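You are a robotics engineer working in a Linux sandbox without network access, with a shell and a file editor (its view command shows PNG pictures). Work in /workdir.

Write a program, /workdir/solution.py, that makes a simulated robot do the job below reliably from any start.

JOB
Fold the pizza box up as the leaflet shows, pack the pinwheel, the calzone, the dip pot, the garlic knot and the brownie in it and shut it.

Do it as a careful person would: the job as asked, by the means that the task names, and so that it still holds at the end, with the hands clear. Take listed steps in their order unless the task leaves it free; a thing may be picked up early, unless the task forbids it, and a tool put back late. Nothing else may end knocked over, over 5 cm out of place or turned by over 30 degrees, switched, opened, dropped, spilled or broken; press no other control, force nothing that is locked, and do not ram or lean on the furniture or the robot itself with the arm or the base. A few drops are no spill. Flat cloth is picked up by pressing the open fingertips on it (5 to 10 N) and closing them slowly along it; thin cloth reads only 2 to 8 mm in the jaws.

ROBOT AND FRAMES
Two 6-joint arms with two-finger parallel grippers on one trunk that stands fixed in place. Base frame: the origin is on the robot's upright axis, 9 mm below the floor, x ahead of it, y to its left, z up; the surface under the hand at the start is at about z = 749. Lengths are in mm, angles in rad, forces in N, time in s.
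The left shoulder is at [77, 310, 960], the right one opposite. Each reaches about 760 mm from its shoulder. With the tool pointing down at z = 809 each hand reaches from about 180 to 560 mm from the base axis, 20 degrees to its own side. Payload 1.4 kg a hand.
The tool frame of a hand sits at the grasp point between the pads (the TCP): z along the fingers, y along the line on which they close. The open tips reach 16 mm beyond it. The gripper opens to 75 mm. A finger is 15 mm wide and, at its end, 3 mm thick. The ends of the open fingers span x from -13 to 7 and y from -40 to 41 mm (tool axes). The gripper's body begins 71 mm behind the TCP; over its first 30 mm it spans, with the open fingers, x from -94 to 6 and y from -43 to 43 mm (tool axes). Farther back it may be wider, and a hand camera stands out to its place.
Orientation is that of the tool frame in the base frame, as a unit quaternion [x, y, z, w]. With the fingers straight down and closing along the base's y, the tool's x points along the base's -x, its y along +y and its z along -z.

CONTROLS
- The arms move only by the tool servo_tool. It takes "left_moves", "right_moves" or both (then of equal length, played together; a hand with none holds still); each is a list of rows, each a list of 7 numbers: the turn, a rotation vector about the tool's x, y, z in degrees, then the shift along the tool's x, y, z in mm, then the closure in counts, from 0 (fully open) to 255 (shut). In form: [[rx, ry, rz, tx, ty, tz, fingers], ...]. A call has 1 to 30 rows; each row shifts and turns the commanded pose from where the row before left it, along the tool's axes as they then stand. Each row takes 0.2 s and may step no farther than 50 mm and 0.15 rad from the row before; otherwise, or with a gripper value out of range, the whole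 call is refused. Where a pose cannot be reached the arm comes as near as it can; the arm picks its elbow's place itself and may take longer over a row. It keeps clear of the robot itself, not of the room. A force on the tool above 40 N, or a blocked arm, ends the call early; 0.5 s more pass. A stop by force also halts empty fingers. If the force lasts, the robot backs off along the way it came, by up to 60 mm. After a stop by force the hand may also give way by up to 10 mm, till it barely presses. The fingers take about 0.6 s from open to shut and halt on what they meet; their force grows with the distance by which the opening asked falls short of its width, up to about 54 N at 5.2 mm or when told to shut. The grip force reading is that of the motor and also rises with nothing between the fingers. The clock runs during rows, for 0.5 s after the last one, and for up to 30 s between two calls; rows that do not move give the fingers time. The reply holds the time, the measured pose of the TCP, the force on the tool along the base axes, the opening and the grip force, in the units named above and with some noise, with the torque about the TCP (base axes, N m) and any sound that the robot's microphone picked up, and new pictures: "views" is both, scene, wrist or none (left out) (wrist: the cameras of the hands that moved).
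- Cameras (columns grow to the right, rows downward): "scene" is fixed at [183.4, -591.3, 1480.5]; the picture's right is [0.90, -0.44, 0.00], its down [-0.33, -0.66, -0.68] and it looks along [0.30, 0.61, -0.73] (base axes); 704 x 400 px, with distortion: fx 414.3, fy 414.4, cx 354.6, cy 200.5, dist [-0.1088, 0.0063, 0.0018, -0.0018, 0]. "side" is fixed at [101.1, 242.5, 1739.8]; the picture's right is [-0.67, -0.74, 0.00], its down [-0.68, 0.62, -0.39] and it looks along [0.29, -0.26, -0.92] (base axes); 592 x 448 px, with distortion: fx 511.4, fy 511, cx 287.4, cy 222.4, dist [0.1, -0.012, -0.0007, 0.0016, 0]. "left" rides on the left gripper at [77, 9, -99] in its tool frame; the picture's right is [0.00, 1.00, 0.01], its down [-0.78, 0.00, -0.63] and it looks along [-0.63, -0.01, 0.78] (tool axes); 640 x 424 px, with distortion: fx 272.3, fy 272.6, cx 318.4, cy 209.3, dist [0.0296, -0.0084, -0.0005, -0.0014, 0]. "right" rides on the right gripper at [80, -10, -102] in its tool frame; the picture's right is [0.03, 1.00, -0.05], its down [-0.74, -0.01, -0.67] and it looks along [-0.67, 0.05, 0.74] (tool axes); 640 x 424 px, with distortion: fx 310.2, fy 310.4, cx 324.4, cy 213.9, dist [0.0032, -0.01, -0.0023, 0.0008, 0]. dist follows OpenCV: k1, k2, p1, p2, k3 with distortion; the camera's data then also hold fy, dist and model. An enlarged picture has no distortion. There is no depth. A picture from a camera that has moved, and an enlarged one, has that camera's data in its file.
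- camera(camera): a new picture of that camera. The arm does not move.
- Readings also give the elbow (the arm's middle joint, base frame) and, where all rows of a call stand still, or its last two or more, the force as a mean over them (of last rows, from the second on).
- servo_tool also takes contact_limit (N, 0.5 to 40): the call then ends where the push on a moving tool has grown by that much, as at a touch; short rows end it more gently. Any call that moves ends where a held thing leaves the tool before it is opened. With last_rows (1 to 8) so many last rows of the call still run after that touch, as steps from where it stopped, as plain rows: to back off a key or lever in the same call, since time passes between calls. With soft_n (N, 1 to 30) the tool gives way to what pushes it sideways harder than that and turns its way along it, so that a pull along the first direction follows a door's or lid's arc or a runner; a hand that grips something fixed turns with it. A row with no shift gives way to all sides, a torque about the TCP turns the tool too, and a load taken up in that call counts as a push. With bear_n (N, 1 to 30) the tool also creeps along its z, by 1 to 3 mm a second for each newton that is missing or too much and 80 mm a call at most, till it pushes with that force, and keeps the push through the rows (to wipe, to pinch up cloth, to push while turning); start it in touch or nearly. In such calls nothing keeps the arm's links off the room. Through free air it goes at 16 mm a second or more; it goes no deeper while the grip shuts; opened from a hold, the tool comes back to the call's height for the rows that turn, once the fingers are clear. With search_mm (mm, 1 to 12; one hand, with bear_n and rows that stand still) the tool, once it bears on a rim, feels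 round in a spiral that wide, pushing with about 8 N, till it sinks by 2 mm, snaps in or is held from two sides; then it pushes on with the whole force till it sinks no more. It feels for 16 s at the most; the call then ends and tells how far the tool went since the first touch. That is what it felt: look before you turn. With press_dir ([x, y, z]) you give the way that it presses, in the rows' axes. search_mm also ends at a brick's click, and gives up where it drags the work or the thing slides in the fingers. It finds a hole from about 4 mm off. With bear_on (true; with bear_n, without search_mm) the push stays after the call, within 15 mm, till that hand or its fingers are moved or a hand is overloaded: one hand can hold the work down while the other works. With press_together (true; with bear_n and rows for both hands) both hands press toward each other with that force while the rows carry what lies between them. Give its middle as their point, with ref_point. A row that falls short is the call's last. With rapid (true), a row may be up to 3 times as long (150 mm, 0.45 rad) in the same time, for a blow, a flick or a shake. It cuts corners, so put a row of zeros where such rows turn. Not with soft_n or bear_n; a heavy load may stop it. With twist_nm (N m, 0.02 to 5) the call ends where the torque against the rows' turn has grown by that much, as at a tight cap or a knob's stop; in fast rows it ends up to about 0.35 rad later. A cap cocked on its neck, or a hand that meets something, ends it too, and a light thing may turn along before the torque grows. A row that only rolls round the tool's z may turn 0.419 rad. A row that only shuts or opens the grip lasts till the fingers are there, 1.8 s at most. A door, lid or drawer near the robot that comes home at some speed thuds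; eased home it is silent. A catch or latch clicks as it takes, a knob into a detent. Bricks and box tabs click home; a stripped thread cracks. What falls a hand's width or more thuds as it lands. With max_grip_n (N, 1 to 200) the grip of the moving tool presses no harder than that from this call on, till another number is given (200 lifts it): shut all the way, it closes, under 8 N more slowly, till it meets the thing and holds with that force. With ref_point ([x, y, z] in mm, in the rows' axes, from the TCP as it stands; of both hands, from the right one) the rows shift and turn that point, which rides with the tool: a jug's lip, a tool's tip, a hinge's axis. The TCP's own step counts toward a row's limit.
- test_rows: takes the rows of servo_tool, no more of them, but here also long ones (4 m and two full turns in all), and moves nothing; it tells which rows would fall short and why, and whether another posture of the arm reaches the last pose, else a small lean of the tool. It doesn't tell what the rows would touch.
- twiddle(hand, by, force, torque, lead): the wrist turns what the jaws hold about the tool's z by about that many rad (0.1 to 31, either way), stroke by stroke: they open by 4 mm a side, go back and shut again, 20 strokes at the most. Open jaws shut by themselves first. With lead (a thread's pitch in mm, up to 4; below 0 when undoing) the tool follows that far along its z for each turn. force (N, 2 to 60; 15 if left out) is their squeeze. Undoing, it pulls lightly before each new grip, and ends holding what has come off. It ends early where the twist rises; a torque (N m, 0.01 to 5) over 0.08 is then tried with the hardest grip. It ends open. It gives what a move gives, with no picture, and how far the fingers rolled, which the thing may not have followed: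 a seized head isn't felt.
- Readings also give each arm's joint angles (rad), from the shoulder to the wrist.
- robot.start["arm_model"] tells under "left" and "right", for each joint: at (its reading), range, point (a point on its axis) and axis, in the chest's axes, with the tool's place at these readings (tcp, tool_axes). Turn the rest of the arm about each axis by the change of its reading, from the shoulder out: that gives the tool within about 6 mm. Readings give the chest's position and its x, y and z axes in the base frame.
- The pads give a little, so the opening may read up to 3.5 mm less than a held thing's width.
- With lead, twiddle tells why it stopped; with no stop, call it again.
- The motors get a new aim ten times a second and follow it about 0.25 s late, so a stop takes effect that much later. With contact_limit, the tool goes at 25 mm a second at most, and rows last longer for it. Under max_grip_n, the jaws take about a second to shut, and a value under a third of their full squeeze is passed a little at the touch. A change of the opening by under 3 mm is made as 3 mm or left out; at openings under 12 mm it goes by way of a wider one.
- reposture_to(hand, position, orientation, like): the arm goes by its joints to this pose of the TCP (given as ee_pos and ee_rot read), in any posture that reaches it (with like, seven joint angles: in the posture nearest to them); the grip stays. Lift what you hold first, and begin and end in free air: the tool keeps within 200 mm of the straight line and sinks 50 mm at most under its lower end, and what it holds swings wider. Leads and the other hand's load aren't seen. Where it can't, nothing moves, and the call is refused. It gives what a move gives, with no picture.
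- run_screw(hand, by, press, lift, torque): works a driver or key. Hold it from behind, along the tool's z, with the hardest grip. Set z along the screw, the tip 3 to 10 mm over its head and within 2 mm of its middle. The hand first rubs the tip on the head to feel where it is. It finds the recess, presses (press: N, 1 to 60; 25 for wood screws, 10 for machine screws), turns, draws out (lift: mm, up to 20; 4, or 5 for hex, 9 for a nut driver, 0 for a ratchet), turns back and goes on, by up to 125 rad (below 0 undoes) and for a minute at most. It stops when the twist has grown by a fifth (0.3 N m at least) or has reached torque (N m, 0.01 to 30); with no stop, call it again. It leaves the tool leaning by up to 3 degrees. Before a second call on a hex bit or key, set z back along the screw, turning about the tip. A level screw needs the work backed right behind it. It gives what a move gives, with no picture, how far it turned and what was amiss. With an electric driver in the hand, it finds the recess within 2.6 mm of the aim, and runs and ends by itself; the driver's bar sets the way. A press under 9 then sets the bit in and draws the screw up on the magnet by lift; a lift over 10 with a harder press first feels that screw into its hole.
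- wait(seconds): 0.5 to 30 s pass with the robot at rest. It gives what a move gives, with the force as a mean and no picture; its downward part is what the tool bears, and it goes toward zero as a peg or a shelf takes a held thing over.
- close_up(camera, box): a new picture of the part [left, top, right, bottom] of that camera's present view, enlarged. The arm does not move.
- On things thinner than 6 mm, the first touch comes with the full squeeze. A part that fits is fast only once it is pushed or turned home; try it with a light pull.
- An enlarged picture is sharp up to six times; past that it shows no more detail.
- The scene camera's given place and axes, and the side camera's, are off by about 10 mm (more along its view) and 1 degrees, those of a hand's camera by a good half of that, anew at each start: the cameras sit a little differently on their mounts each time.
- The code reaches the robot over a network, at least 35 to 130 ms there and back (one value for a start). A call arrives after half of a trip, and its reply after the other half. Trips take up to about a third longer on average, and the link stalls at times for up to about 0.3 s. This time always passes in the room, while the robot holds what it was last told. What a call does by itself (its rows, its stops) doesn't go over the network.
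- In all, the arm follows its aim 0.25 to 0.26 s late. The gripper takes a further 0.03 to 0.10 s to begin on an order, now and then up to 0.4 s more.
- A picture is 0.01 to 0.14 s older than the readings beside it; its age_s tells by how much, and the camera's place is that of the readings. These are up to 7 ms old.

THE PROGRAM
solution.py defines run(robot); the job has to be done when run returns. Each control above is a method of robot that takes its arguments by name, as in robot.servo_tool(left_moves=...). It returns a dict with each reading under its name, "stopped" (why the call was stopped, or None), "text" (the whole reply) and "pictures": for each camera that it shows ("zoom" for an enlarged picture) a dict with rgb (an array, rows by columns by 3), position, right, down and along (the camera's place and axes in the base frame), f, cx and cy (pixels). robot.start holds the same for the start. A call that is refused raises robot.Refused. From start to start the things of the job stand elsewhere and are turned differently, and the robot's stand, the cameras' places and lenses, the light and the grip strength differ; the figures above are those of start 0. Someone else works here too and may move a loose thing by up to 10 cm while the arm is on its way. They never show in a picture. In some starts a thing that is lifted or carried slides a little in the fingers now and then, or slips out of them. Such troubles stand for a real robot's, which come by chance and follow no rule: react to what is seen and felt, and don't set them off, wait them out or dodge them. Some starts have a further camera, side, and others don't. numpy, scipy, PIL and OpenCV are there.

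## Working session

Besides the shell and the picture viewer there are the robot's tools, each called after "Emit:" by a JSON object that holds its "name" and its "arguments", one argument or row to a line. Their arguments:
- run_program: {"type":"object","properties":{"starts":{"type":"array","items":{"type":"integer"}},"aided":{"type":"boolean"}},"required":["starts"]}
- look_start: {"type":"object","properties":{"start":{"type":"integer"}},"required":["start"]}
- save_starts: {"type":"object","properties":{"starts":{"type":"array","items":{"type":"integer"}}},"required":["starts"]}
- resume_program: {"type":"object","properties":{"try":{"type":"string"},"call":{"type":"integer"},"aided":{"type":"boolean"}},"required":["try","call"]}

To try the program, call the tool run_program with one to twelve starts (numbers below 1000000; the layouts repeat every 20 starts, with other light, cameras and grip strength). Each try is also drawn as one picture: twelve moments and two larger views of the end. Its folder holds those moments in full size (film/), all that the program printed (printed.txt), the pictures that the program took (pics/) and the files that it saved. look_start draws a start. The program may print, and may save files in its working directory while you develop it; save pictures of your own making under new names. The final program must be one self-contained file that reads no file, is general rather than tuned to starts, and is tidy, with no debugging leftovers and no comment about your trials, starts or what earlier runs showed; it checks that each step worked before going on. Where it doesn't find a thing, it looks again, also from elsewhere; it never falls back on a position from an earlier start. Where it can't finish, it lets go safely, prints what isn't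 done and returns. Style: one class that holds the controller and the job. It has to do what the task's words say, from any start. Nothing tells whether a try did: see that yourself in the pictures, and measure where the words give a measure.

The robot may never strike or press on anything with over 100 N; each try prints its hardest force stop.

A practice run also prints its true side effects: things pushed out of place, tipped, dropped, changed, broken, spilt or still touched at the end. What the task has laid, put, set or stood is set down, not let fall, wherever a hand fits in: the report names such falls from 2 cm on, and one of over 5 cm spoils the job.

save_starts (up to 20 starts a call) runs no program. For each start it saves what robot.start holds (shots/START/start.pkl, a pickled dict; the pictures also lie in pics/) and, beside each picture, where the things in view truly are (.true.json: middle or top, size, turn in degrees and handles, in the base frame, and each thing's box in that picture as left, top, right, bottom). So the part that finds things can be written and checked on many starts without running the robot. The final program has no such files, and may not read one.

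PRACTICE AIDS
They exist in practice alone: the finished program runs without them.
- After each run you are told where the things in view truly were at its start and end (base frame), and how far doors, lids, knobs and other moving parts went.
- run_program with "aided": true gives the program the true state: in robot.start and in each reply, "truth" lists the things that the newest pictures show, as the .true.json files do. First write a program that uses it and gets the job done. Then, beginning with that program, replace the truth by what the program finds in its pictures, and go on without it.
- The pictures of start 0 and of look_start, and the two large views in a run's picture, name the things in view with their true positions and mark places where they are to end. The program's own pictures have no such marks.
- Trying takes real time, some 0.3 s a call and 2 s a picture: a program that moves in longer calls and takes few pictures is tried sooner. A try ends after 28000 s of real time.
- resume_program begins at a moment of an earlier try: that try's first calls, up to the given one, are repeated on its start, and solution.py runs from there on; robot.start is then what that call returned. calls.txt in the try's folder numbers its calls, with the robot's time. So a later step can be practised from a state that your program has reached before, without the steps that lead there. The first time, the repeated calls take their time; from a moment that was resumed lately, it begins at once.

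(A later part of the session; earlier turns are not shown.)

View /workdir/runs/076_start63/film.png

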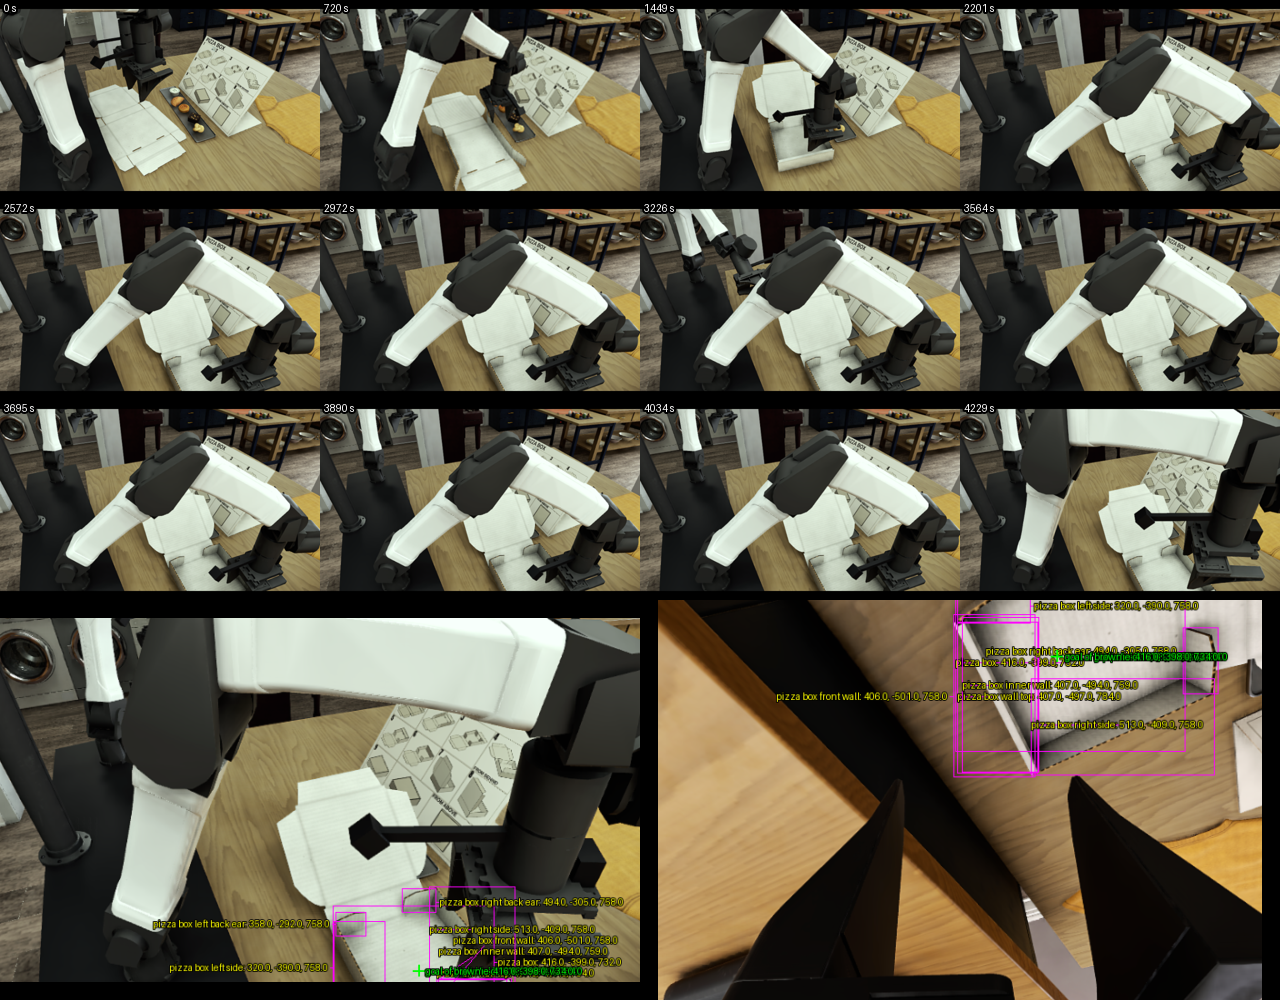

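```bash
cd /workdir; cp -r src old/src_076; cp solution.py old/solution_076.py; ls runs/076_start63 runs/076_start63/pics | head -30; ls runs/076_start63/pics | wc -l; cat runs/076_start63/printed.txt; head -5 runs/076_start63/calls.txt | cut -c1-300; sed -n 1,380p src/g_job.py
```

```text
runs/076_start63:
calls.txt
film
film.png
pics
printed.txt
solution.py

runs/076_start63/pics:
000_left.json
000_left.png
000_right.json
000_right.png
000_scene.json
000_scene.png
000_side.json
000_side.png
003_scene.json
003_scene.png
004_zoom.json
004_zoom.png
005_side.json
005_side.png
006_zoom.json
006_zoom.png
007_left.json
007_left.png
011_left.json
011_left.png
015_left.json
1340
Could not fold the lid: the near wing does not stay folded
Could not fold the lid: the near wing does not stay folded
Not done: fold the lid, pack the food, shut the box, level the front wall
1 0.2 s test_rows
2 4.7 s servo_tool
3 4.8 s camera
4 6.0 s close_up
5 6.2 s camera

    # ------------------------------------------------------------------ making room

    def margins(self, routine, shapes, places):
        """The room that a routine and these shapes of the box have with the box at each of places."""
        turns, margins = rz(places[:, 3]), np.full(len(places), 99.0)
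        normal, edge = self.table_edge
        ends = places[:, None, :3] + np.array([[0, -130, 0], [0, 130, 0]]) @ np.swapaxes(turns, 1, 2)
        margins = np.minimum(margins, np.min(ends @ normal, 1) - edge - 65)
        for shape in shapes:
            margins = np.minimum(margins, self.box_room(shape, places, self.reserved))
        for part in routine:
            for tip, axes, *load in part["stops"][::-1][::1 + len(part["stops"]) // 6]:
                alive = margins > min(-15, margins.max() - 1)
                tips = places[alive, :3] + turns[alive] @ tip
                load = [turns[alive] @ vector for vector in load]
                room = self.room(part["hand"], tips, turns[alive] @ axes, part["opening"], load)
                margins[alive] = np.minimum(margins[alive], room)
        return margins

    @staticmethod
    def crowding(routine, places):
        """How near the arms come to each other in a routine, with the box at each of places."""
        turns, balls, gaps = rz(places[:, 3]), {}, [np.full(len(places), 99.0)]
        for part in [*openers(routine).values(), *routine]:
            for tip, axes, *_ in part["stops"][::-1][::1 + len(part["stops"]) // 6]:
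                balls[part["hand"]] = arm_balls(part["hand"], places[:, :3] + turns @ tip, turns @ axes,
                                                part["opening"])
                if len(balls) == 2:
                    gaps.append([ball_gaps(*pair).min() for pair in zip(*balls.values())])
        return np.min(gaps, 0) + 3

    def box_room(self, shape, places, arms=()):
        """How far the box is from the things round it and from the balls of arms, at each of places."""
        points = folded({**shape, **dict.fromkeys(PLACE, 0.0)}, HULL_POINTS, HULL_OWNERS)
        points = places[:, None, :3] + points @ np.swapaxes(rz(places[:, 3]), 1, 2)
        balls = np.dstack([points, np.zeros(points.shape[:2])])
        gaps = [block_gaps(balls, block) for block in self.blocks.values()]
        gaps += [ball_gaps(balls, arm) - 8 for arm in arms]
        return np.min([*gaps, 530 - np.abs(points[..., 1])], (0, 2))

    def margin(self, routine, shapes=()):
        """The room that a routine has with the box where it stands."""
        here = np.array([[self.box[k] for k in PLACE]])
        return min(self.margins(routine, shapes, here)[0], self.crowding(routine, here)[0])

    def better_place(self, routines, forms):
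        """A place that gives one of the routines and these forms of the box room for little effort.

        The result is that room, the effort, and what to call to move the box there.
        """
        here, handles = np.array([[self.box[k] for k in PLACE]]), self.handles()
        grips = [gripping(*handle) for handle in handles] or [sliding(0), sliding(55)]
        shifts = np.r_[0 * here, self.random.normal(0, [50, 140, 0, 14], (3000, 4)),
                       self.random.normal(0, [15, 30, 0, 4], (500, 4))]
        for last in (False, True):
            carrying = np.array([self.margins(grip, [], here + shifts).clip(max=self.margins(grip, [], here))
                                 for grip in grips])
            on_the_way = np.min([self.box_room(self.box, here + shifts * k) for k in (0.2, 0.4, 0.6, 0.8)], 0)
            free = on_the_way > min(5, self.box_room(self.box, here)[0] - 1)
            free &= carrying.max(0) > min(2, carrying.max() - 1)
            shifts, carrying = shifts[free], carrying[:, free]
            there = np.array([self.margins(routine, forms, here + shifts) for routine in routines])
            effort = np.linalg.norm(shifts * [1, 1, 0, 3], axis=1) / 25
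            few = np.argsort(effort - np.minimum(there.max(0), 20) - 2 * np.minimum(there.max(0), 6))[:150]
            between_arms = [self.crowding(routine, here + shifts[few]) for routine in routines]
            there = np.minimum(there[:, few], between_arms).max(0)
            there = np.minimum(there, self.crowding(grips[0], here + shifts[few]))
            order = np.argsort(effort[few] - np.minimum(there, 20) - 2 * np.minimum(there, 6))
            if not last:
                shifts = shifts[few[order[:12]]]
                nudges = self.random.normal(0, [10, 20, 0, 3], (60 * len(shifts), 4))
                shifts = np.r_[shifts, np.repeat(shifts, 60, 0) + nudges]
        best = few[order[0]]
        place, grip = here[0] + shifts[best], carrying[:, best].argmax()
        self.note("move", here[0], "by", shifts[best], there[order[0]], carrying[:, best])
        move_there = partial(self.carry, place, *handles[grip]) if handles else partial(self.slide, place, 55 * grip)
        return there[order[0]], effort[best], move_there

    def arrange(self, options, shapes):
        """Choose one of the routines that options gives; move the box first if none has room."""
        for enough in (6, 4, 2, 0, -4):
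            routines, forms = options(), [{**self.box, **shape} for shape in ({}, *shapes)]
            margins = [min(self.margin(routine, forms[1:]), 25) for routine in routines]
            self.note("margins", margins)
            if max(margins) >= enough:
                return routines[np.argmax(margins)]
            room, _, move_there = self.better_place(routines, forms)
            if room > max(margins) + 2:
                move_there()
                self.observe()
        raise Trouble("there is no room to work on the box")

    def slide(self, place, x):
        """Slide the open blank to a place under the shut fingertips of both hands."""
        start, routine = np.array([self.box[k] for k in PLACE]), sliding(x, 8)
        self.begin(routine)
        ways = {hand: [] for hand in SIDE}
        for values in np.linspace(start, place, 6):
            self.box.update(zip(PLACE, values))
            for part in routine:
                ways[part["hand"]].append(self.placed(part["stops"])[-1])
        goals = {hand: way[-1][0] for hand, way in ways.items()}
        for _ in range(10):
            self.play({hand: self.track(hand, way, 12, 2) for hand, way in ways.items()})
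            misses = {hand: (goals[hand] - self.pose(hand)[0]) * [1, 1, 0] for hand in SIDE}
            self.note("   insist", np.int32(np.r_[misses["left"][:2], misses["right"][:2]]))
            if max(map(np.linalg.norm, misses.values())) < 5:
                break
            ways = {hand: [(way[-1][0] + capped(1.5 * misses[hand], 14), *way[-1][1:])] for hand, way in ways.items()}
        ends = {hand: self.pose(hand) for hand in SIDE}
        self.play({hand: self.track(hand, [(tip, axes, -8 * UP, NONE), (tip, axes), (tip + 90 * UP, axes)], 20, 0)
                   for hand, (tip, axes) in ends.items()})

    def carry(self, place, hand, point, axes):
        """Carry the box to a place by a wall."""
        start = np.array([self.box[k] for k in PLACE])
        self.park(OTHER[hand])
        self.begin(gripping(hand, point, axes))
        way = []
        for values in np.linspace(start, place, 5):
            self.box.update(zip(PLACE, values))
            way += self.placed([stop(point + 3 * UP, axes)])
        self.move(hand, *way, step=12, rest=1)
        self.insist(hand, way[-1:] * 3, 12, 15)
        self.perform(releasing(hand, point, axes))

    def handles(self):
        """The grips by which the box can be carried as it is now."""
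        if locked(self.box):
            return [("right", FRONT_GRIP, leaning(0))]
        return [(hand, np.array([97.5 * out, 0, 28]), outward(hand, -10)) for hand in SIDE
                for name, out in (("far side", 1), ("near side", -1)) if self.box[name] > 70]

    def begin(self, routine):
        """Go to the start of a routine and perform it, unless the box has been moved meanwhile."""
        self.approach(routine)
        self.confirm_box()
        self.perform(routine)

    # ------------------------------------------------------------------ folding

    @contextmanager
    def attempt(self, *guesses):
        """Try something that may leave the box in one of the guessed shapes; let go if it fails; then look."""
        try:
            yield
        except Trouble as trouble:
            self.note("TROUBLE", trouble)
            self.let_go()
        self.observe(*guesses)

    def crease(self, name, options, top, wanted, passable, shapes=()):
        """Bend a panel to top, and then as much farther as it takes for it to stay at the angle wanted."""
        for attempt in range(TRIES):
            if self.box[name] >= ((wanted + passable) / 2 if attempt < 2 else passable):
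                return
            self.note("AGAIN" if attempt else "first", name, self.box[name], top)
            with self.attempt({name: wanted}):
                self.begin(self.arrange(lambda: options(top), shapes))
            if self.box[name] > wanted - 25:
                top += np.clip(1.2 * (wanted - self.box[name]), 0, 10)
        if self.box[name] < passable:
            raise Trouble(f"the {name} does not stay folded")

    def fold_sides(self):
        """Raise both sides, first the one that has more room."""
        def pinches(name):
            return [self.pinch_side(hand, name) for hand in SIDE]

        for name in sorted(("far side", "near side"), key=lambda name: -min(6, max(map(self.margin, pinches(name))))):
            self.crease(name, lambda _: pinches(name), 0, 24, 17)
            self.crease(name, lambda top: [self.fold_side(hand, name, top) for hand in SIDE], 147, 88, 80)
            self.mark(name)

    def fold_ears(self, names=("far back ear", "near back ear", "near front ear", "far front ear")):
        for name in names:
            self.crease(name, lambda top: [self.fold_ear(name, top)], 159, *((88, 81) if "back" in name else (87, 72)))
            self.mark(name)

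    def press_tabs(self):
        """Squeeze the rolled front wall low down and lean the hand over, till both tabs have clicked."""
        foot = np.array([0, -98, 9])
        for farthest in (-15, -20, -20):
            self.perform([act("right", 34, *[stop(foot + 2 * ALONG, leaning(0))] * 4, firm=20),
                          act("right", SHUT, rest=4)])
            for lean in range(-5, farthest - 1, -5):
                self.perform([act("right", SHUT, stop(foot, leaning(lean)), rest=1)])
                if self.heard.count("click") > 1:
                    break
            self.move("right", self.pose("right"))
            if self.heard.count("click") > 1:
                break
        self.perform([act("right", 40, *(stop(foot + z * UP, leaning(-5)) for z in (3, 3, 80)), step=20)])

    def lock_front(self):
        """Raise the front wall, roll it over the ears and press its tabs into their slots."""
        for attempt in range(TRIES):
            if not locked(self.box):
                self.heard = ""
            self.crease("front wall", lambda _: [self.raise_front(wall) for wall in (-1, 1)], 0, 36, 28)
            self.mark("front up")
            with self.attempt(LOCKED, CURLED):
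                routine = self.arrange(lambda: [self.roll_front(wall) for wall in (-1, 1)], [])
                self.begin(routine[:-2])
                self.press_tabs()
                self.perform(routine[-2:])
            if locked(self.box) and (self.heard.count("click") > 1 or attempt > 1):
                return
        raise Trouble("the front wall does not lock")

    def lid_edge_folds(self, name, top):
        """The ways to fold a wing or the flap; a flat one may be started with a grip that cannot go all the way."""
        grips = [(top, 12), (top, 22), (top, 32)] + [(80, -8)] * int(self.box[name] < 20)
        return [held(self.fold_lid_edge(name, *grip)) for grip in grips]

    def fold_lid(self, slope=30):
        """Raise the back wall to about slope with the lid in line, and fold the wings and the flap."""
        raised = [{"back wall": angle, "lid": 8} for angle in (15, 30, 50, 70, 90)]
        if self.box["back wall"] < slope / 2:
            self.fold_ears(("far back ear", "near back ear"))
        if self.box["lid"] > 20:
            with self.attempt(raised[1]):
                self.begin(self.arrange(lambda: sum((self.lid_edge_folds(name, 150) for name in WINGS), []), raised))
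        self.crease("back wall", lambda _: [self.raise_lid(x) for x in (30, -30)], 90, slope, slope - 8, raised)
        self.mark("raised")
        for name in WINGS:
            self.crease(name, partial(self.lid_edge_folds, name), 157, 89, 83)
        self.crease("flap", partial(self.lid_edge_folds, "flap"), 118, 67, 45)
        self.mark("flap")

    # ------------------------------------------------------------------ packing

    def packed(self, name):
        return name in self.food and np.max(np.abs(self.local(self.food[name][:3])[:2])) < 80

    def elbow_room(self, name, hand, tips, axes, width, panels=PANELS):
        """How far the hand and its arm are from the table, panels of the box and all the food but name."""
        balls, frames = arm_balls(hand, tips, axes, width)[..., :-UPPER_ARM, :], panel_frames(self.box)
        body = balls[..., 2 * len(FINGER_BALLS):, :]
        body[..., 3] += 6
        gaps = [panel_gaps(balls, frames, panel).min(-1) for panel in panels if panel != "base"]
        gaps += [ball_gaps(balls, food_balls(other, piece)).min(-1)
                 for other, piece in self.food.items() if other != name]
        return np.min([*gaps, np.min(body[..., 2] - body[..., 3], -1) - self.box["z"] - 4], 0)

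    def grip_width(self, name):
        return np.ptp(FOOD[name][:, 1]) * self.food[name][4]

    def grip_point(self, name, axes):
        """Where the fingertips go: low on the piece, but with their lower corner clear of the tray's rim."""
        return self.food[name][:3] + (6 + 5 * np.abs(axes[..., 2, :1])) * UP + (axes @ [2, 0, 6]) * [1, 1, 0]

    def grips(self, name, panels=PANELS):
        """The ways to take a piece of food past these panels, the best first: merit, hand, heading and pitch."""
        headings, period, grips = np.arange(0, 360, 4.0), SYMMETRY.get(name, 1), []
        askew = np.abs((headings - self.food[name][3] + period / 2) % period - period / 2)
        opening = min(OPEN, self.grip_width(name) + 22)
        for hand, pitch in product(SIDE, (-5, -18, -28, -36, -44, -50)):
            axes = facing(headings, pitch)
            tips = [self.grip_point(name, axes) + back * retreat(axes) for back in (0, 20, 45, 75)]
            gaps = np.min([self.room(hand, tip, axes, opening, apart=("tray", "food")) for tip in tips[::3]]
                          + [self.elbow_room(name, hand, tip, axes, opening, panels) for tip in tips], 0)
            merits = np.minimum(gaps, 14) + 6 * np.minimum(gaps - 4, 0) - askew * period / 270 + pitch / 5
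            grips.append((merits.max(), hand, headings[merits.argmax()], pitch))
        return sorted(grips, reverse=True)

    def make_way(self, name):
        """Move the box where that gives a much better way to take a piece of food to it."""
        now = max(merit + 6 * min(self.margin(reaching(hand)), 0) for merit, hand, _, _ in self.grips(name))
        best, move_there, unhindered = now + 4, None, self.grips(name, ())
        for hand in SIDE:
            for merit, _, heading, pitch in [grip for grip in unhindered if grip[1] == hand][:3:2]:
                if merit > best:
                    axes = facing(heading, pitch)
                    tips = [self.grip_point(name, axes) + back * retreat(axes) for back in (0, 75)]
                    self.reserved = [arm_balls(hand, tip, axes, OPEN) for tip in tips]
                    room, effort, move = self.better_place([reaching(hand)], [self.box])
                    self.reserved = []
                    if merit + 6 * min(room - 6, 0) - effort > best:
                        best, move_there = merit + 6 * min(room - 6, 0) - effort, move
        self.note("  way", now, best)
        if move_there:
            packed = {other: (self.local(self.food[other][:3]), self.food[other][3] - self.box["yaw"])
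                      for other in filter(self.packed, FOOD)}
            with self.attempt():
                move_there()
            for other, (place, yaw) in packed.items():
                self.food[other][:4] = *self.at(*place), yaw + self.box["yaw"]

    def best_place(self, name, hand, heading, pitch):
        """The pose that sets a piece down as far toward a free corner of the box as there is room, and its merit."""
        x, y, turn = np.mgrid[-64:65:4.0, -64:65:4.0, 0:360:15.0].reshape(3, -1)
        turn += (self.box["yaw"] - heading) % 15
        piece, period = self.food[name], SYMMETRY.get(name, 1)
        yaw = heading + np.round((piece[3] - heading) / period) * period
        spots = np.c_[x, y, np.full(len(x), CARD)] @ rz(self.box["yaw"]).T + self.at(0, 0, 0)
        pieces = np.c_[spots, yaw + turn, np.full(len(x), piece[4])]
        extent = np.abs(self.local(food_points(name, pieces))[..., :2] - [0, 4]).max(1)
        gaps = np.min([86, 84] - extent, 1)
        for other in self.food.keys() - {name}:
            gaps = np.minimum(gaps, ball_gaps(food_balls(name, pieces), food_balls(other, self.food[other])).min(1))
        outward_merit = (np.abs(x) + np.abs(y - 4)) / 8 * (sum(map(self.packed, FOOD)) < len(FOOD) - 1)
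        few = np.argsort(-2 * np.minimum(gaps, 5) - outward_merit - self.random.uniform(0, 3, len(x)))[:1500]
        axes = facing(heading + turn[few], pitch)
        tips = spots[few] + self.grip_point(name, axes) - piece[:3] + UP
        opening = self.grip_width(name) + 9
        gaps = np.min([gaps[few], self.elbow_room(name, hand, tips, axes, opening),
                       *(self.room(hand, tips + rise * UP, axes, opening) - 2 for rise in (0, 75))], 0)
        merits = 0.2 * np.minimum(gaps, 12) + np.minimum(gaps - 5, 0) + 5 * np.minimum(gaps - 1, 0) + outward_merit[few]
        best = merits.argmax()
        return merits[best], gaps[best], (tips[best], axes[best]), pieces[few[best]]

    def plan_fetch(self, name):
        """The best way to fetch a piece of food.

        Gives the grip's merit, the room in the box, the hand, its axes, its last pose and the piece as set down.
        """
        plans = []
        for merit, hand, heading, pitch in self.grips(name)[:5]:
            if not plans or merit + 15 > max(plan[0] for plan in plans):
                more, gap, pose, piece = self.best_place(name, hand, heading, pitch)
                plans.append((merit + more, merit, gap, hand, facing(heading, pitch), pose, piece))
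                self.note("  plan", name, hand, heading, pitch, merit, more, gap, self.local(piece[:3]))
        return max(plans, key=lambda plan: plan[0])[1:]

    def confirm_food(self, name, hand):
        """Check from where the hand is that a piece of food and those next to it still lie where they were seen."""
        before, place = self.food, self.food[name][:3]
        self.search_food([self.look(hand), self.look("scene", place + ring(130, 0))])
        now, self.food = self.food, before
        for other, piece in before.items():
            spot = now.get(other, piece)[:3]
            shift = np.linalg.norm(spot - piece[:3])
            gone = other == name and (name not in now or shift > 15)
            if gone or shift > 22 and np.linalg.norm(spot - place) < 80:
                raise Trouble(f"the {other} has been moved")

    def take(self, name, hand, axes, wary):
        """Close in on a piece of food, grip it gently and lift it; give how much higher than planned it is held."""
        tip = self.grip_point(name, axes)
        self.opening[hand] = min(OPEN, self.grip_width(name) + 22)
        self.swing({OTHER[hand]: self.parking(OTHER[hand]), hand: (tip + 75 * retreat(axes), axes)}, rest=2)
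        for distances, corrections in (((58, 40), 0), ((22, 12, 5, 0), 8)):
            if wary:
                self.confirm_food(name, hand)
            self.glide(hand, [tip + distance * retreat(axes) for distance in distances], axes, corrections)
        self.tr("at grip " + name)
        self.opening[hand] = SHUT
        self.move(hand, rest=9, squeeze=GENTLE)
        self.note("  gripped", self.width(hand), self.grip_width(name), self.reading[hand + "_gripper_force"], self.pose(hand)[0] - tip)
        held_at = self.pose(hand)[0]
        self.glide(hand, [held_at + 3 * UP], axes, 1)
        self.move(hand, rest=5, squeeze=GENTLE)
        self.note("  eased", self.width(hand), self.reading[hand + "_gripper_force"], self.pose(hand)[0] - tip)
        self.move(hand, (tip + 20 * UP, axes), (tip + 30 * UP + 50 * retreat(axes), axes), step=12, squeeze=GENTLE)
        return held_at[2] - tip[2]

    def holds(self, name, hand):
        return self.width(hand) > 0.45 * self.grip_width(name)

    def fetch(self, name, wary):
        """Take a piece of food and set it down in the box."""
        self.mark("fetch " + name)
        self.make_way(name)
        merit, gap, hand, axes, (tip, turn), piece = self.plan_fetch(name)
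        if merit < (-40 if wary else -70):
            raise Trouble(f"there is no room to take the {name}")
        if gap < -3:
            raise Trouble(f"there is no room for the {name} in the box")
        tip = tip + self.take(name, hand, axes, wary) * UP
        if self.holds(name, hand):
            self.swing({hand: (tip + 75 * UP, turn)}, rest=1, squeeze=GENTLE)
        if not self.holds(name, hand):
            raise Trouble(f"the {name} has slipped from the fingers")
        self.glide(hand, [tip + rise * UP for rise in (58, 42, 22, 10, 2)], turn, 4)
        self.note("  at place", self.pose(hand)[0] - tip, self.width(hand))
        self.opening[hand] = min(OPEN, max(self.width(hand) + 11, self.grip_width(name) + 5))
        self.move(hand, rest=3)
        self.move(hand, (tip + 75 * UP, turn), step=12, rest=1)
```

```bash
cd /workdir && cat src/c_motion.py
```

```text
class Trouble(Exception):
    """A step could not be done as planned."""


class PizzaBoxJob:
    """The controller of the two arms and the job itself."""

    def __init__(self, robot):
        self.robot = robot
        self.reading = robot.start
        self.heard = ""
        self.opening = {hand: OPEN for hand in SIDE}
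        self.command = {hand: chain(hand, self.joints(hand))[:2] for hand in SIDE}
        self.errors = {hand: unpack_errors(np.zeros(ERROR_COUNT)) for hand in SIDE}
        self.friction = {hand: FRICTION.copy() for hand in SIDE}
        self.bias = {hand: np.zeros(6) for hand in SIDE}
        self.fixed, self.mount = {}, {}
        for name, picture in robot.start["pictures"].items():
            view = self.as_view(name, picture)
            if name in SIDE:
                tip, axes = self.command[name]
                self.mount[name] = (axes.T @ (view["position"] - tip), axes.T @ view["axes"])
            else:
                self.fixed[name] = view
        self.box = dict.fromkeys([*PANELS, *PLACE], 0.0)
        self.blocks = {"plate": PLATE, "trunk": TRUNK}
        self.table_edge = None
        self.reserved, self.guesses = [], ()
        self.white = {name: np.full(3, 215.0) for name in robot.start["pictures"]}
        self.food = {}
        self.random = np.random.default_rng(0)

    # ------------------------------------------------------------------ moving

    def joints(self, hand):
        """The motors' angles, sharpened by the finer reading of the tool's place."""
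        j, s = self.reading[hand + "_joint angles"], -SIDE[hand]
        q = np.array([s * j[0], j[1], j[3], j[4], s * (j[5] - np.pi / 2), s * j[6]])
        axes = chain(hand, q)[1]
        fine = inverse(hand, self.reading[hand + "_ee_pos"] + axes @ TIP, axes)
        return fine if np.max(np.abs(fine - q)) < 0.02 else q

    def width(self, hand):
        return self.reading[hand + "_gripper_width"]

    def lag(self, hand):
        """How far each motor is from its command."""
        return self.joints(hand) - inverse(hand, *self.command[hand])

    def pose(self, hand):
        """The true place of the fingertip and the true axes of the tool."""
        lag = np.clip(self.lag(hand) / (0.5 * FRICTION), -1, 1)
        flex = GEAR_FLEX * (self.lag(hand) - np.clip(self.lag(hand), -FRICTION, FRICTION))
        return true_pose(hand, self.joints(hand) + flex, self.errors[hand], lag)

    def motor_angles(self, hand, tip, axes):
        """What the motors read when the fingertip truly has this pose."""
        lean = turned(self.errors[hand]["lean"])
        q = inverse(hand, (tip - shoulder(hand)) @ lean + shoulder(hand), lean.T @ axes)
        return q - reading_error(hand, q, self.errors[hand])

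    def rows(self, poses):
        """The rows of one call that lead the hands from their commands through poses of the fingertips."""
        moves = {hand + "_moves": [] for hand in poses}
        for hand, way in poses.items():
            closure = int(round(255 * (1 - self.opening[hand] / OPEN)))
            for (p0, r0), (p1, r1) in zip([self.command[hand], *way], way[:ROWS]):
                row = [*np.degrees(turn_of(r0.T @ r1)), *(r0.T @ (p1 - r1 @ TIP - p0) + TIP)]
                moves[hand + "_moves"].append([*map(float, row), closure])
        return moves

    def listen(self, reply):
        """Note the sounds that a reply tells of, and hand it on."""
        self.heard += "".join(re.findall(r"heard:.*", reply["text"]))
        return reply

    def reachable(self, poses):
        """Commanded poses in steps that rows can take, drawn back a little where the robot would meet itself."""
        for _ in range(6):
            poses = {hand: between(self.command[hand], way, 46, 0.145) for hand, way in poses.items()}
            count = max(map(len, poses.values()))
            poses = {hand: way + way[-1:] * (count - len(way)) for hand, way in poses.items()}
            verdict = self.listen(self.robot.test_rows(**self.rows(poses)))["text"]
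            shorts = re.findall(r"(\w+) hand would fall short: row ([\d, ]+)\(row \d+: (.*?);", verdict)
            if not shorts:
                return poses
            self.note("SHORT", verdict[:110], np.int32(np.degrees(inverse(shorts[0][0], *poses[shorts[0][0]][int(shorts[0][1].split(",")[0]) - 1]))))
            for hand, numbers, reason in shorts:
                away = 4 * SIDE[hand] * ALONG if "other arm" in reason else 4 * ACROSS + 2 * UP
                spots = np.array([poses[hand][int(number) - 1][0] for number in numbers.split(",")])
                poses[hand] = [(tip + away * (np.linalg.norm(spots - tip, axis=1).min() < 6), axes)
                               for tip, axes in poses[hand]]
        raise Trouble(reason)

    def play(self, tracks, squeeze=200):
        """Send lists of commanded joint angles, one entry a row, to one or both arms."""
        reach = LOWER - [0, 0, 0.12, 0, 0, 0]
        poses = {hand: [chain(hand, np.clip(q, reach, UPPER))[:2] for q in tracks[hand]] for hand in tracks}
        while any(poses.values()):
            poses, done = self.reachable(poses), ROWS
            self.reading = self.listen(self.robot.servo_tool(**self.rows(poses), max_grip_n=squeeze))
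            self.command.update({hand: way[:done][-1] for hand, way in poses.items()})
            stopped = self.reading["stopped"] or "".join(re.findall(r".*out of reach", self.reading["text"]))
            if stopped:
                self.command = {hand: chain(hand, self.joints(hand))[:2] for hand in SIDE}
                if self.reading["stopped"] and "left the tool" not in stopped:
                    raise Trouble(stopped)
                done = int(re.search(r"\d+", stopped + " 1")[0])
            poses = {hand: way[done:] for hand, way in poses.items()}

    def settle(self, hand):
        """Give a free arm its command outright, so that later rows count from a known pose."""
        tip, axes = self.command[hand]
        with suppress(self.robot.Refused):
            self.reading = self.robot.reposture_to(
                hand=hand, position=(tip - axes @ TIP).tolist(),
                orientation=Rotation.from_matrix(axes).as_quat().tolist(),
                like=[float(angle) for angle in self.reading[hand + "_joint angles"]])

    def astray(self, hand):
        """Whether a free arm is too far from its command: the robot drops the command when a hold ends."""
        return np.any(np.abs(self.lag(hand)) > 1.3 * FRICTION + 0.04)

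    def lead(self, hand, q, way):
        """What a command needs beyond q for joints that move that way (-1 to 1) to get there."""
        friction = self.friction[hand].copy()
        friction[1] *= 0.3 + 0.075 * abs(gravity_torques(hand, q)[1])
        return friction * way + self.bias[hand]

    def track(self, hand, stops, step, rest):
        """Commands that take the fingertip through stops: place, axes and perhaps force and torque."""
        q0, way, track = self.joints(hand), np.zeros(6), []
        for tip, axes, *load in between(self.pose(hand), stops, step, min(0.12, step / 100)):
            q = self.motor_angles(hand, tip, axes)
            way = np.clip(way + (q - q0) / np.radians(0.15), -1, 1)
            track.append(q + self.lead(hand, q, way) + overreach(hand, q, *load))
            q0 = q
        return track + (track[-1:] or [inverse(hand, *self.command[hand])]) * rest

    def move(self, hand, *stops, step=20, rest=0, squeeze=200):
        self.play({hand: self.track(hand, stops, step, rest)}, squeeze)

    def insist(self, hand, stops, step, most, squeeze=200, hold=None):
        """Push through stops one by one, aiming up to most farther where the hand falls behind.

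        If the other hand is on the work at the stop hold, the stops follow it. It resists being dragged
        if it bears on the work, and pushes back if it only stands behind it.
        """
        other, extra, resist = OTHER[hand], NONE, NONE
        anchor = self.pose(other)

        def drift():
            return (self.pose(other)[0] - anchor[0]) * [1, 1, 0]

        for tip, axes, force, torque in stops:
            tracks = {hand: self.track(hand, [(tip + drift() + extra, axes, force, torque)], step, 0)}
            if hold and not hold[2].any():
                tracks[other] = self.track(other, [(*anchor, force * [-0.6, -0.6, 0])], 44, 0)[-1:]
            elif hold and np.linalg.norm(drift()) > 3:
                resist = capped(resist - 1.5 * drift(), 30)
                tracks[other] = self.track(other, [(hold[0] + resist, *hold[1:])], 44, 0)[-1:]
            self.play(tracks, squeeze)
            self.note("   insist", np.int32(np.round(np.r_[(tip + drift() - self.pose(hand)[0]) @ rz(self.box["yaw"]), np.linalg.norm(drift())])))
            if np.linalg.norm(drift()) > 30:
                raise Trouble("the box slides away")
            extra = capped(extra + 0.6 * (tip + drift() - self.pose(hand)[0]), most)

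    def glide(self, hand, tips, axes, corrections=0):
        """Lead a free hand exactly through places: a joint that goes on the same way keeps the lead that it has."""
        for late, tip in enumerate([*tips, *tips[-1:] * corrections], -len(tips)):
            if late >= 0 and np.linalg.norm(self.pose(hand)[0] - tip) < 2 + 0.3 * late:
                break
            goal = self.motor_angles(hand, tip, axes)
            lack = (goal - self.motor_angles(hand, *self.pose(hand))) * (1 if late < 0 else 0.8)
            turning = (lack * (self.lag(hand) + self.bias[hand]) > 0) & (np.abs(lack) > 0.003)
            lead = np.where(turning, self.lead(hand, goal, 0.55 * np.sign(lack)), -self.lag(hand))
            self.play({hand: [self.joints(hand) + lack * share + lead for share in (0.3, 0.65, 1, 1)]}, GENTLE)
            self.note("   insist", np.int32(np.round(self.pose(hand)[0] - tip)))

    def surroundings(self, hand, tips, axes, width, load=(), apart=()):
        """How far the arm is from itself, the robot's plate, the tray and the leaflet at these poses."""
        q = self.motor_angles(hand, tips, axes)
        balls = arm_balls(hand, tips, axes, width)
        lower, upper = balls[..., :-UPPER_ARM, :], balls[..., -UPPER_ARM:, :]
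        gaps = [block_gaps(lower, block).min(-1) for name, block in self.blocks.items() if name not in apart]
        camera = np.linalg.norm(upper[..., :3] - (tips + axes @ (BODY_BALLS[-1, :3] - TIP))[..., None, :], axis=-1)
        as_read = block_gaps(hand_balls(*chain(hand, q + overreach(hand, q, *load))[:2], width + 10), PLATE)
        return np.min([*gaps, as_read.min(-1) - 2, camera.min(-1) - 66], 0)

    def room(self, hand, tips, axes, *more, **named):
        """As surroundings, and also from the limits of its joints."""
        q = self.motor_angles(hand, tips, axes)
        limits = np.minimum(150 * slack(q) - 7, 60 * (q[..., 2] - LOWER[2]))
        return np.minimum(self.surroundings(hand, tips, axes, *more, **named), limits)

    def clearance(self, hand, tips, axes, width, other=None):
        """As surroundings, and also from the table, the box and the other arm in its present or a given pose."""
        balls = arm_balls(hand, tips, axes, width)
        shapes = [panel_frames({**self.box, **guess}) for guess in [{}, *self.guesses]]
        others = arm_balls(OTHER[hand], *(other or self.pose(OTHER[hand]))[:2], self.opening[OTHER[hand]])
        gaps = [panel_gaps(balls, frames, name) for frames in shapes for name in PANELS
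                if frames is shapes[0] or not np.allclose(frames[name][0], shapes[0][name][0])]
        gaps += [ball_gaps(balls, others), balls[..., 2] - balls[..., 3] - self.box["z"] - 25]
        return np.minimum(np.min(gaps, (0, -1)), self.surroundings(hand, tips, axes, width))

    def free_way(self, hand, goal, other=None):
        """Poses that lead to goal along a straight line of the joints, bent round what is in the way."""
        start, width = self.pose(hand), max(self.opening[hand], self.width(hand))
        q0, q1 = inverse(hand, *start), inverse(hand, *goal[:2])
        count = int(max(np.linalg.norm(goal[0] - start[0]) / 28, np.max(np.abs(q1 - q0)) / 0.115)) + 3
        tips, turns, _, _ = chain(hand, np.linspace(q0, q1, count))
        tips[:, 2] = np.maximum(tips[:, 2], min(start[0][2], goal[0][2]))
        share = np.linspace(0, 1, count)[1:-1, None]
        arches = np.sin(np.pi * share) ** 0.6 * np.c_[1 - share, share]
        ends = self.clearance(hand, tips[[0, -1]], turns[[0, -1]], width, other)
        wanted = np.minimum(np.min(ends + 7 * count * np.c_[share, 1 - share] - 7, 1), 26)
        bulges = np.array([0, 40, 80, 140])[:, None, None] * np.array([UP, UP])
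        for spread in (70, 90, 50, 90, 50, 30, 90, 50, 30, 20):
            q = self.motor_angles(hand, tips[1:-1] + arches @ bulges, turns[1:-1] + 0 * bulges[:, :1, None])
            q = inverse(hand, tips[1:-1] + arches @ bulges, turns[1:-1]) + np.clip(q, LOWER + 0.04, UPPER - 0.04) - q
            ways = chain(hand, q)[:2]
            gaps = self.clearance(hand, *ways, width, other)
            lacks = np.maximum(wanted - gaps, 0)
            best = np.argmin(np.sum(lacks ** 2, 1) + np.linalg.norm(bulges, axis=(1, 2)) / 2)
            if lacks[best].max() < 7:
                break
            bulges = bulges[best] + self.random.normal(0, spread, (24, 2, 3)) * (np.arange(24) > 0)[:, None, None]
        if np.any((lacks[best] > 10) & (gaps[best] < 3)):
            raise Trouble(f"the {hand} arm has no free way")
        return [*zip(ways[0][best], ways[1][best]), goal[:2]]

    def swing(self, goals, rest=0, squeeze=200):
        """Take one or both hands to poses through free air; where their ways cross, one after the other."""
        def balls(hand, *poses):
            return np.concatenate([arm_balls(hand, *pose[:2], OPEN) for pose in poses])

        def go(ways):
            self.play({hand: self.track(hand, way, 44, rest) for hand, way in ways.items()}, squeeze)

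        for hand in filter(self.astray, SIDE):
            self.command[hand] = chain(hand, self.joints(hand))[:2]
            self.settle(hand)
        gaps = {hand: ball_gaps(balls(hand, goal), balls(OTHER[hand], self.pose(OTHER[hand]))).min()
                for hand, goal in goals.items()}
        order = sorted(goals, key=gaps.get, reverse=True)
        if len(goals) > 1 and min(gaps.values()) > 25:
            ways = {hand: self.free_way(hand, goal, goals[OTHER[hand]]) for hand, goal in goals.items()}
            if ball_gaps(*(balls(hand, *way[::-2]) for hand, way in ways.items())).min() > 20:
                return go(ways)
        if gaps[order[0]] < 20:
            hand = OTHER[order[0]]
            self.play({hand: self.track(hand, self.free_way(hand, self.parking(hand)), 44, 0)})
        for hand in order:
            go({hand: self.free_way(hand, goals[hand])})

    def parkings(self, hand):
        """Poses to the side, first those in which the arm hides least of the table from the scene camera."""
        eye = self.fixed["scene"]["position"]
        table = np.array([(x, y, 760.0) for x in range(200, 600, 40) for y in range(-350, 351, 50)])
        poses = [(np.array([x, y * SIDE[hand], 990.0]), facing(180 + turn * SIDE[hand]))
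                 for x, y, turn in ((230, 520, 40), (130, 560, 60), (330, 500, 30), (400, 450, 20))]
        return sorted(poses, key=lambda pose: behind_balls(eye, table, arm_balls(hand, *pose, OPEN)).sum() // 8)

    def parking(self, hand):
        return self.parkings(hand)[0]

    def park(self, *hands):
        self.swing({hand: self.parking(hand) for hand in hands})

    def at(self, x, y, z):
        """A point of the box frame in the base frame."""
        return self.along([x, y, z]) + [self.box["x"], self.box["y"], self.box["z"]]

    def along(self, vector):
        """A direction or axes of the box frame in the base frame."""
        return rz(self.box["yaw"]) @ np.asarray(vector, float)

    def local(self, point):
        """A point of the base frame in the box frame."""
        return (point - self.at(0, 0, 0)) @ rz(self.box["yaw"])

    def placed(self, stops):
        """Stops of the box frame in the base frame."""
        return [(self.at(*tip), *map(self.along, rest)) for tip, *rest in stops]

    def approach(self, routine):
        """Swing the hands to where they begin a routine."""
        firsts = openers(routine)
        self.opening.update({hand: part["opening"] for hand, part in firsts.items()})
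        self.swing({hand: self.placed(part["stops"])[0] for hand, part in firsts.items()})

    def perform(self, routine):
        """Go through the acts of a routine with the box where it stands."""
        last = {}
        for part in routine:
            hand, stops = part["hand"], self.placed(part["stops"])
            self.opening[hand], last[hand] = part["opening"], stops[-1] if stops else last[hand]
            if part["firm"]:
                self.insist(hand, stops, part["step"], part["firm"], hold=last.get(OTHER[hand]))
            else:
                self.move(hand, *stops, step=part["step"], rest=part["rest"], squeeze=part["squeeze"])
            self.tr(part)
```

```bash
cd /workdir && python3 - <<'E'
L=[l.split() for l in open('runs/076_start63/calls.txt')]
s='';last=None
m={'test_rows':'t','servo_tool':'S','camera':'c','close_up':'z','reposture_to':'R','wait':'w'}
out=[]
for i in range(0,len(L),150):
    print(L[i][0],L[i][1],''.join(m.get(l[3],'?') + ('' if len(l)==4 else '!') for l in L[i:i+150]))
print(set(' '.join(l[3:]) for l in L))
E
```

```text
1 0.2 tSczczctSctSctSctSctSctSctSctSctSctSctSctSctStSctSctSctSctSctSctSctSctSctSctSctSctSctSczcctSRRcczztStSccctStStStStStStStStStStStStStStSRRcczztSccctStS
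151 234.2 tStStStStStStStStStStStStStStStStStStStStStStStStSRRcczztStStSccctStStStStStStStStSRRcczztSccctStStStStStStStStStStStStStStSRRcczztSccctStStStStStStSt
301 417.0 StStStStStStStSRRcczztSccctStStStStStStStStStStStStStStSRRcczztSccctStStStStStStStStStStStStStStSRRcczztSccctStStStStStStStStStStStStStStStStStStStStS
451 611.8 tStStStStStStSRRcczztStSccctStStStStStStStStSRRcczztStSccctStStStStStStStStSRRcczztStSccctStStStStStStStStSRRcczztSccctStStStStStStStStStStStStStStStS
601 770.1 tStStStStStStStSRRcczztSccctStStStStStStStStStStStStStStStStStStStStStStStStSRRcczztStSccctStStStStStStStStStSRRcczztSccctStStStStStStStStStStStStStSt
751 941.0 StStStStStStStStStSRRcczztStSccctStStStStStStStStStSRRcczztSccctStStStStStStStStStStStStStStStStStStStStStStStSRRcczztStSccctStStStStStStStStSRRcczztS
901 1111.6 tSccctStStStStStStStStSRRcczztStSccctStStStStStStStStSRRcczztStSccctStStStStStStStStSRRcczztSccctStStStStStStStStStStStStStStStStStStStStStStStSRRcczz
1051 1262.4 tSccctStStStStStStStStStStStSRRcczztStSccctStStStStStStStStStStStStStStStStStStStStStStStStStStStStStStStStStSRRcczztSccctStStStStStStStStStStStStStSR
1201 1429.2 RcczztStSccctStStStStStStStStSRRcczztStSccctStStStStStStStStSRRcczztStSccctStStStStStStStStSRRcczztStSccctStStStStStStStStSRRcczztSccctStStStStStStStS
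1351 1634.3 tStStStStSRRcczztStSccctStStStStStStStStSRRcczztStSccctStStStStStStStStStSRRcczztStStSccctStStStStStStStStSRRcczztStSccctStStStStStStStStSRRcczztSccct
1501 1835.5 StStStStStStStStStStStSRRcczztSRRcczztStStSccctStStStStStStStStSRRcczztStSccctStStStStStStStStStSRRcczztStStSccctStStStStStStStStStSRRcczztStStSccctSt
1651 2053.6 StStStStStStStStSRRcczztStStSccctStStStStStStStStSRRcczztStSRtStSRtSRRcczztStStSccctStStStStStStStStSRRcczztStSccctStStStStStStStStSRRcczztStSccctStSt
1801 2250.0 StStStStStStSRRcczztStSccctStStStStStStStStStSRRcczztStStSccctStStStStStStStStSRRcczztStSRtStSRtSRRcczztStSccctStStStStStStStStSRRcczztStSccctStStStSt
1951 2442.0 StStStStStSRRcczztStStSccctStStStStStStStStSRRcczztStSccctStStStStStStStStStSRRcczztStStSccctStStStStStStStStSRRcczztStSRtStSRtSRRcczztStStSccctStStSt
2101 2644.9 StStStStStSRRcczztStSccctStStStStStStStStSRRcczztStSccctStStStStStStStStStSRRcczztStStSccctStStStStStStStStSRRcczztStSccctStStStStStStStStSRRcczztStSR
2251 2836.4 tStSRtSRRcczztStSRtStSRtSRRcczztStSccctStStStStStStStStSRRcczztStSccctStStStStStStStStStSRRcczztStStSccctStStStStStStStStSRRcczztStSccctStStStStStStSt
2401 3029.1 StSRRcczztSccctStStStStStStStStStStStSRRcczztStSccctStStStStStStStStSRRcczztStSccctStStStStStStStStSRRcczztStSccctStStStStStStStStSRRcczztStSccctStStS
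2551 3233.0 tStStStStStStStStStSRRcczztStStSccctStStStStStStStStSRRcczztStSccctStStStStStStStStSRRcczztStSccctStStStStStStStStSRRcczztStSccctStStStStStStStStStSRR
2701 3437.0 cczztStSccctStStStStStStStStStSRRcczztStSRtStSRtSRRcczztStStSccctStStStStStStStStSRRcczztStSccctStStStStStStStStStSRRcczztStSccctStStStStStStStStStSRR
2851 3632.7 cczztStSccctStStStStStStStStSRRcczztStSccctStStStStStStStStSRRcczztStSRtStSRtSRRcczztStSccctStStStStStStStStStSRRcczztStStSccctStStStStStStStStStSRRcc
3001 3826.0 zztStStSccctStStStStStStStStSRRcczztStSccctStStStStStStStStSRRcczztStSccctStStStStStStStStSRRcczztStSRtStSRtSRRcczztStSccctStStStStStStStStStSRRcczztS
3151 4024.3 tStSccctStStStStStStStStStSRRcczztStStSccctStStStStStStStStStSRRcczztStSccctStStStStStStStStSRRcczztStSccctStStStStStStStStSRRcczztStSRtStSRtSRRcczztS
3301 4217.3 tSRtStSRtS
{'close_up', 'servo_tool', 'camera', 'test_rows', 'reposture_to'}
```

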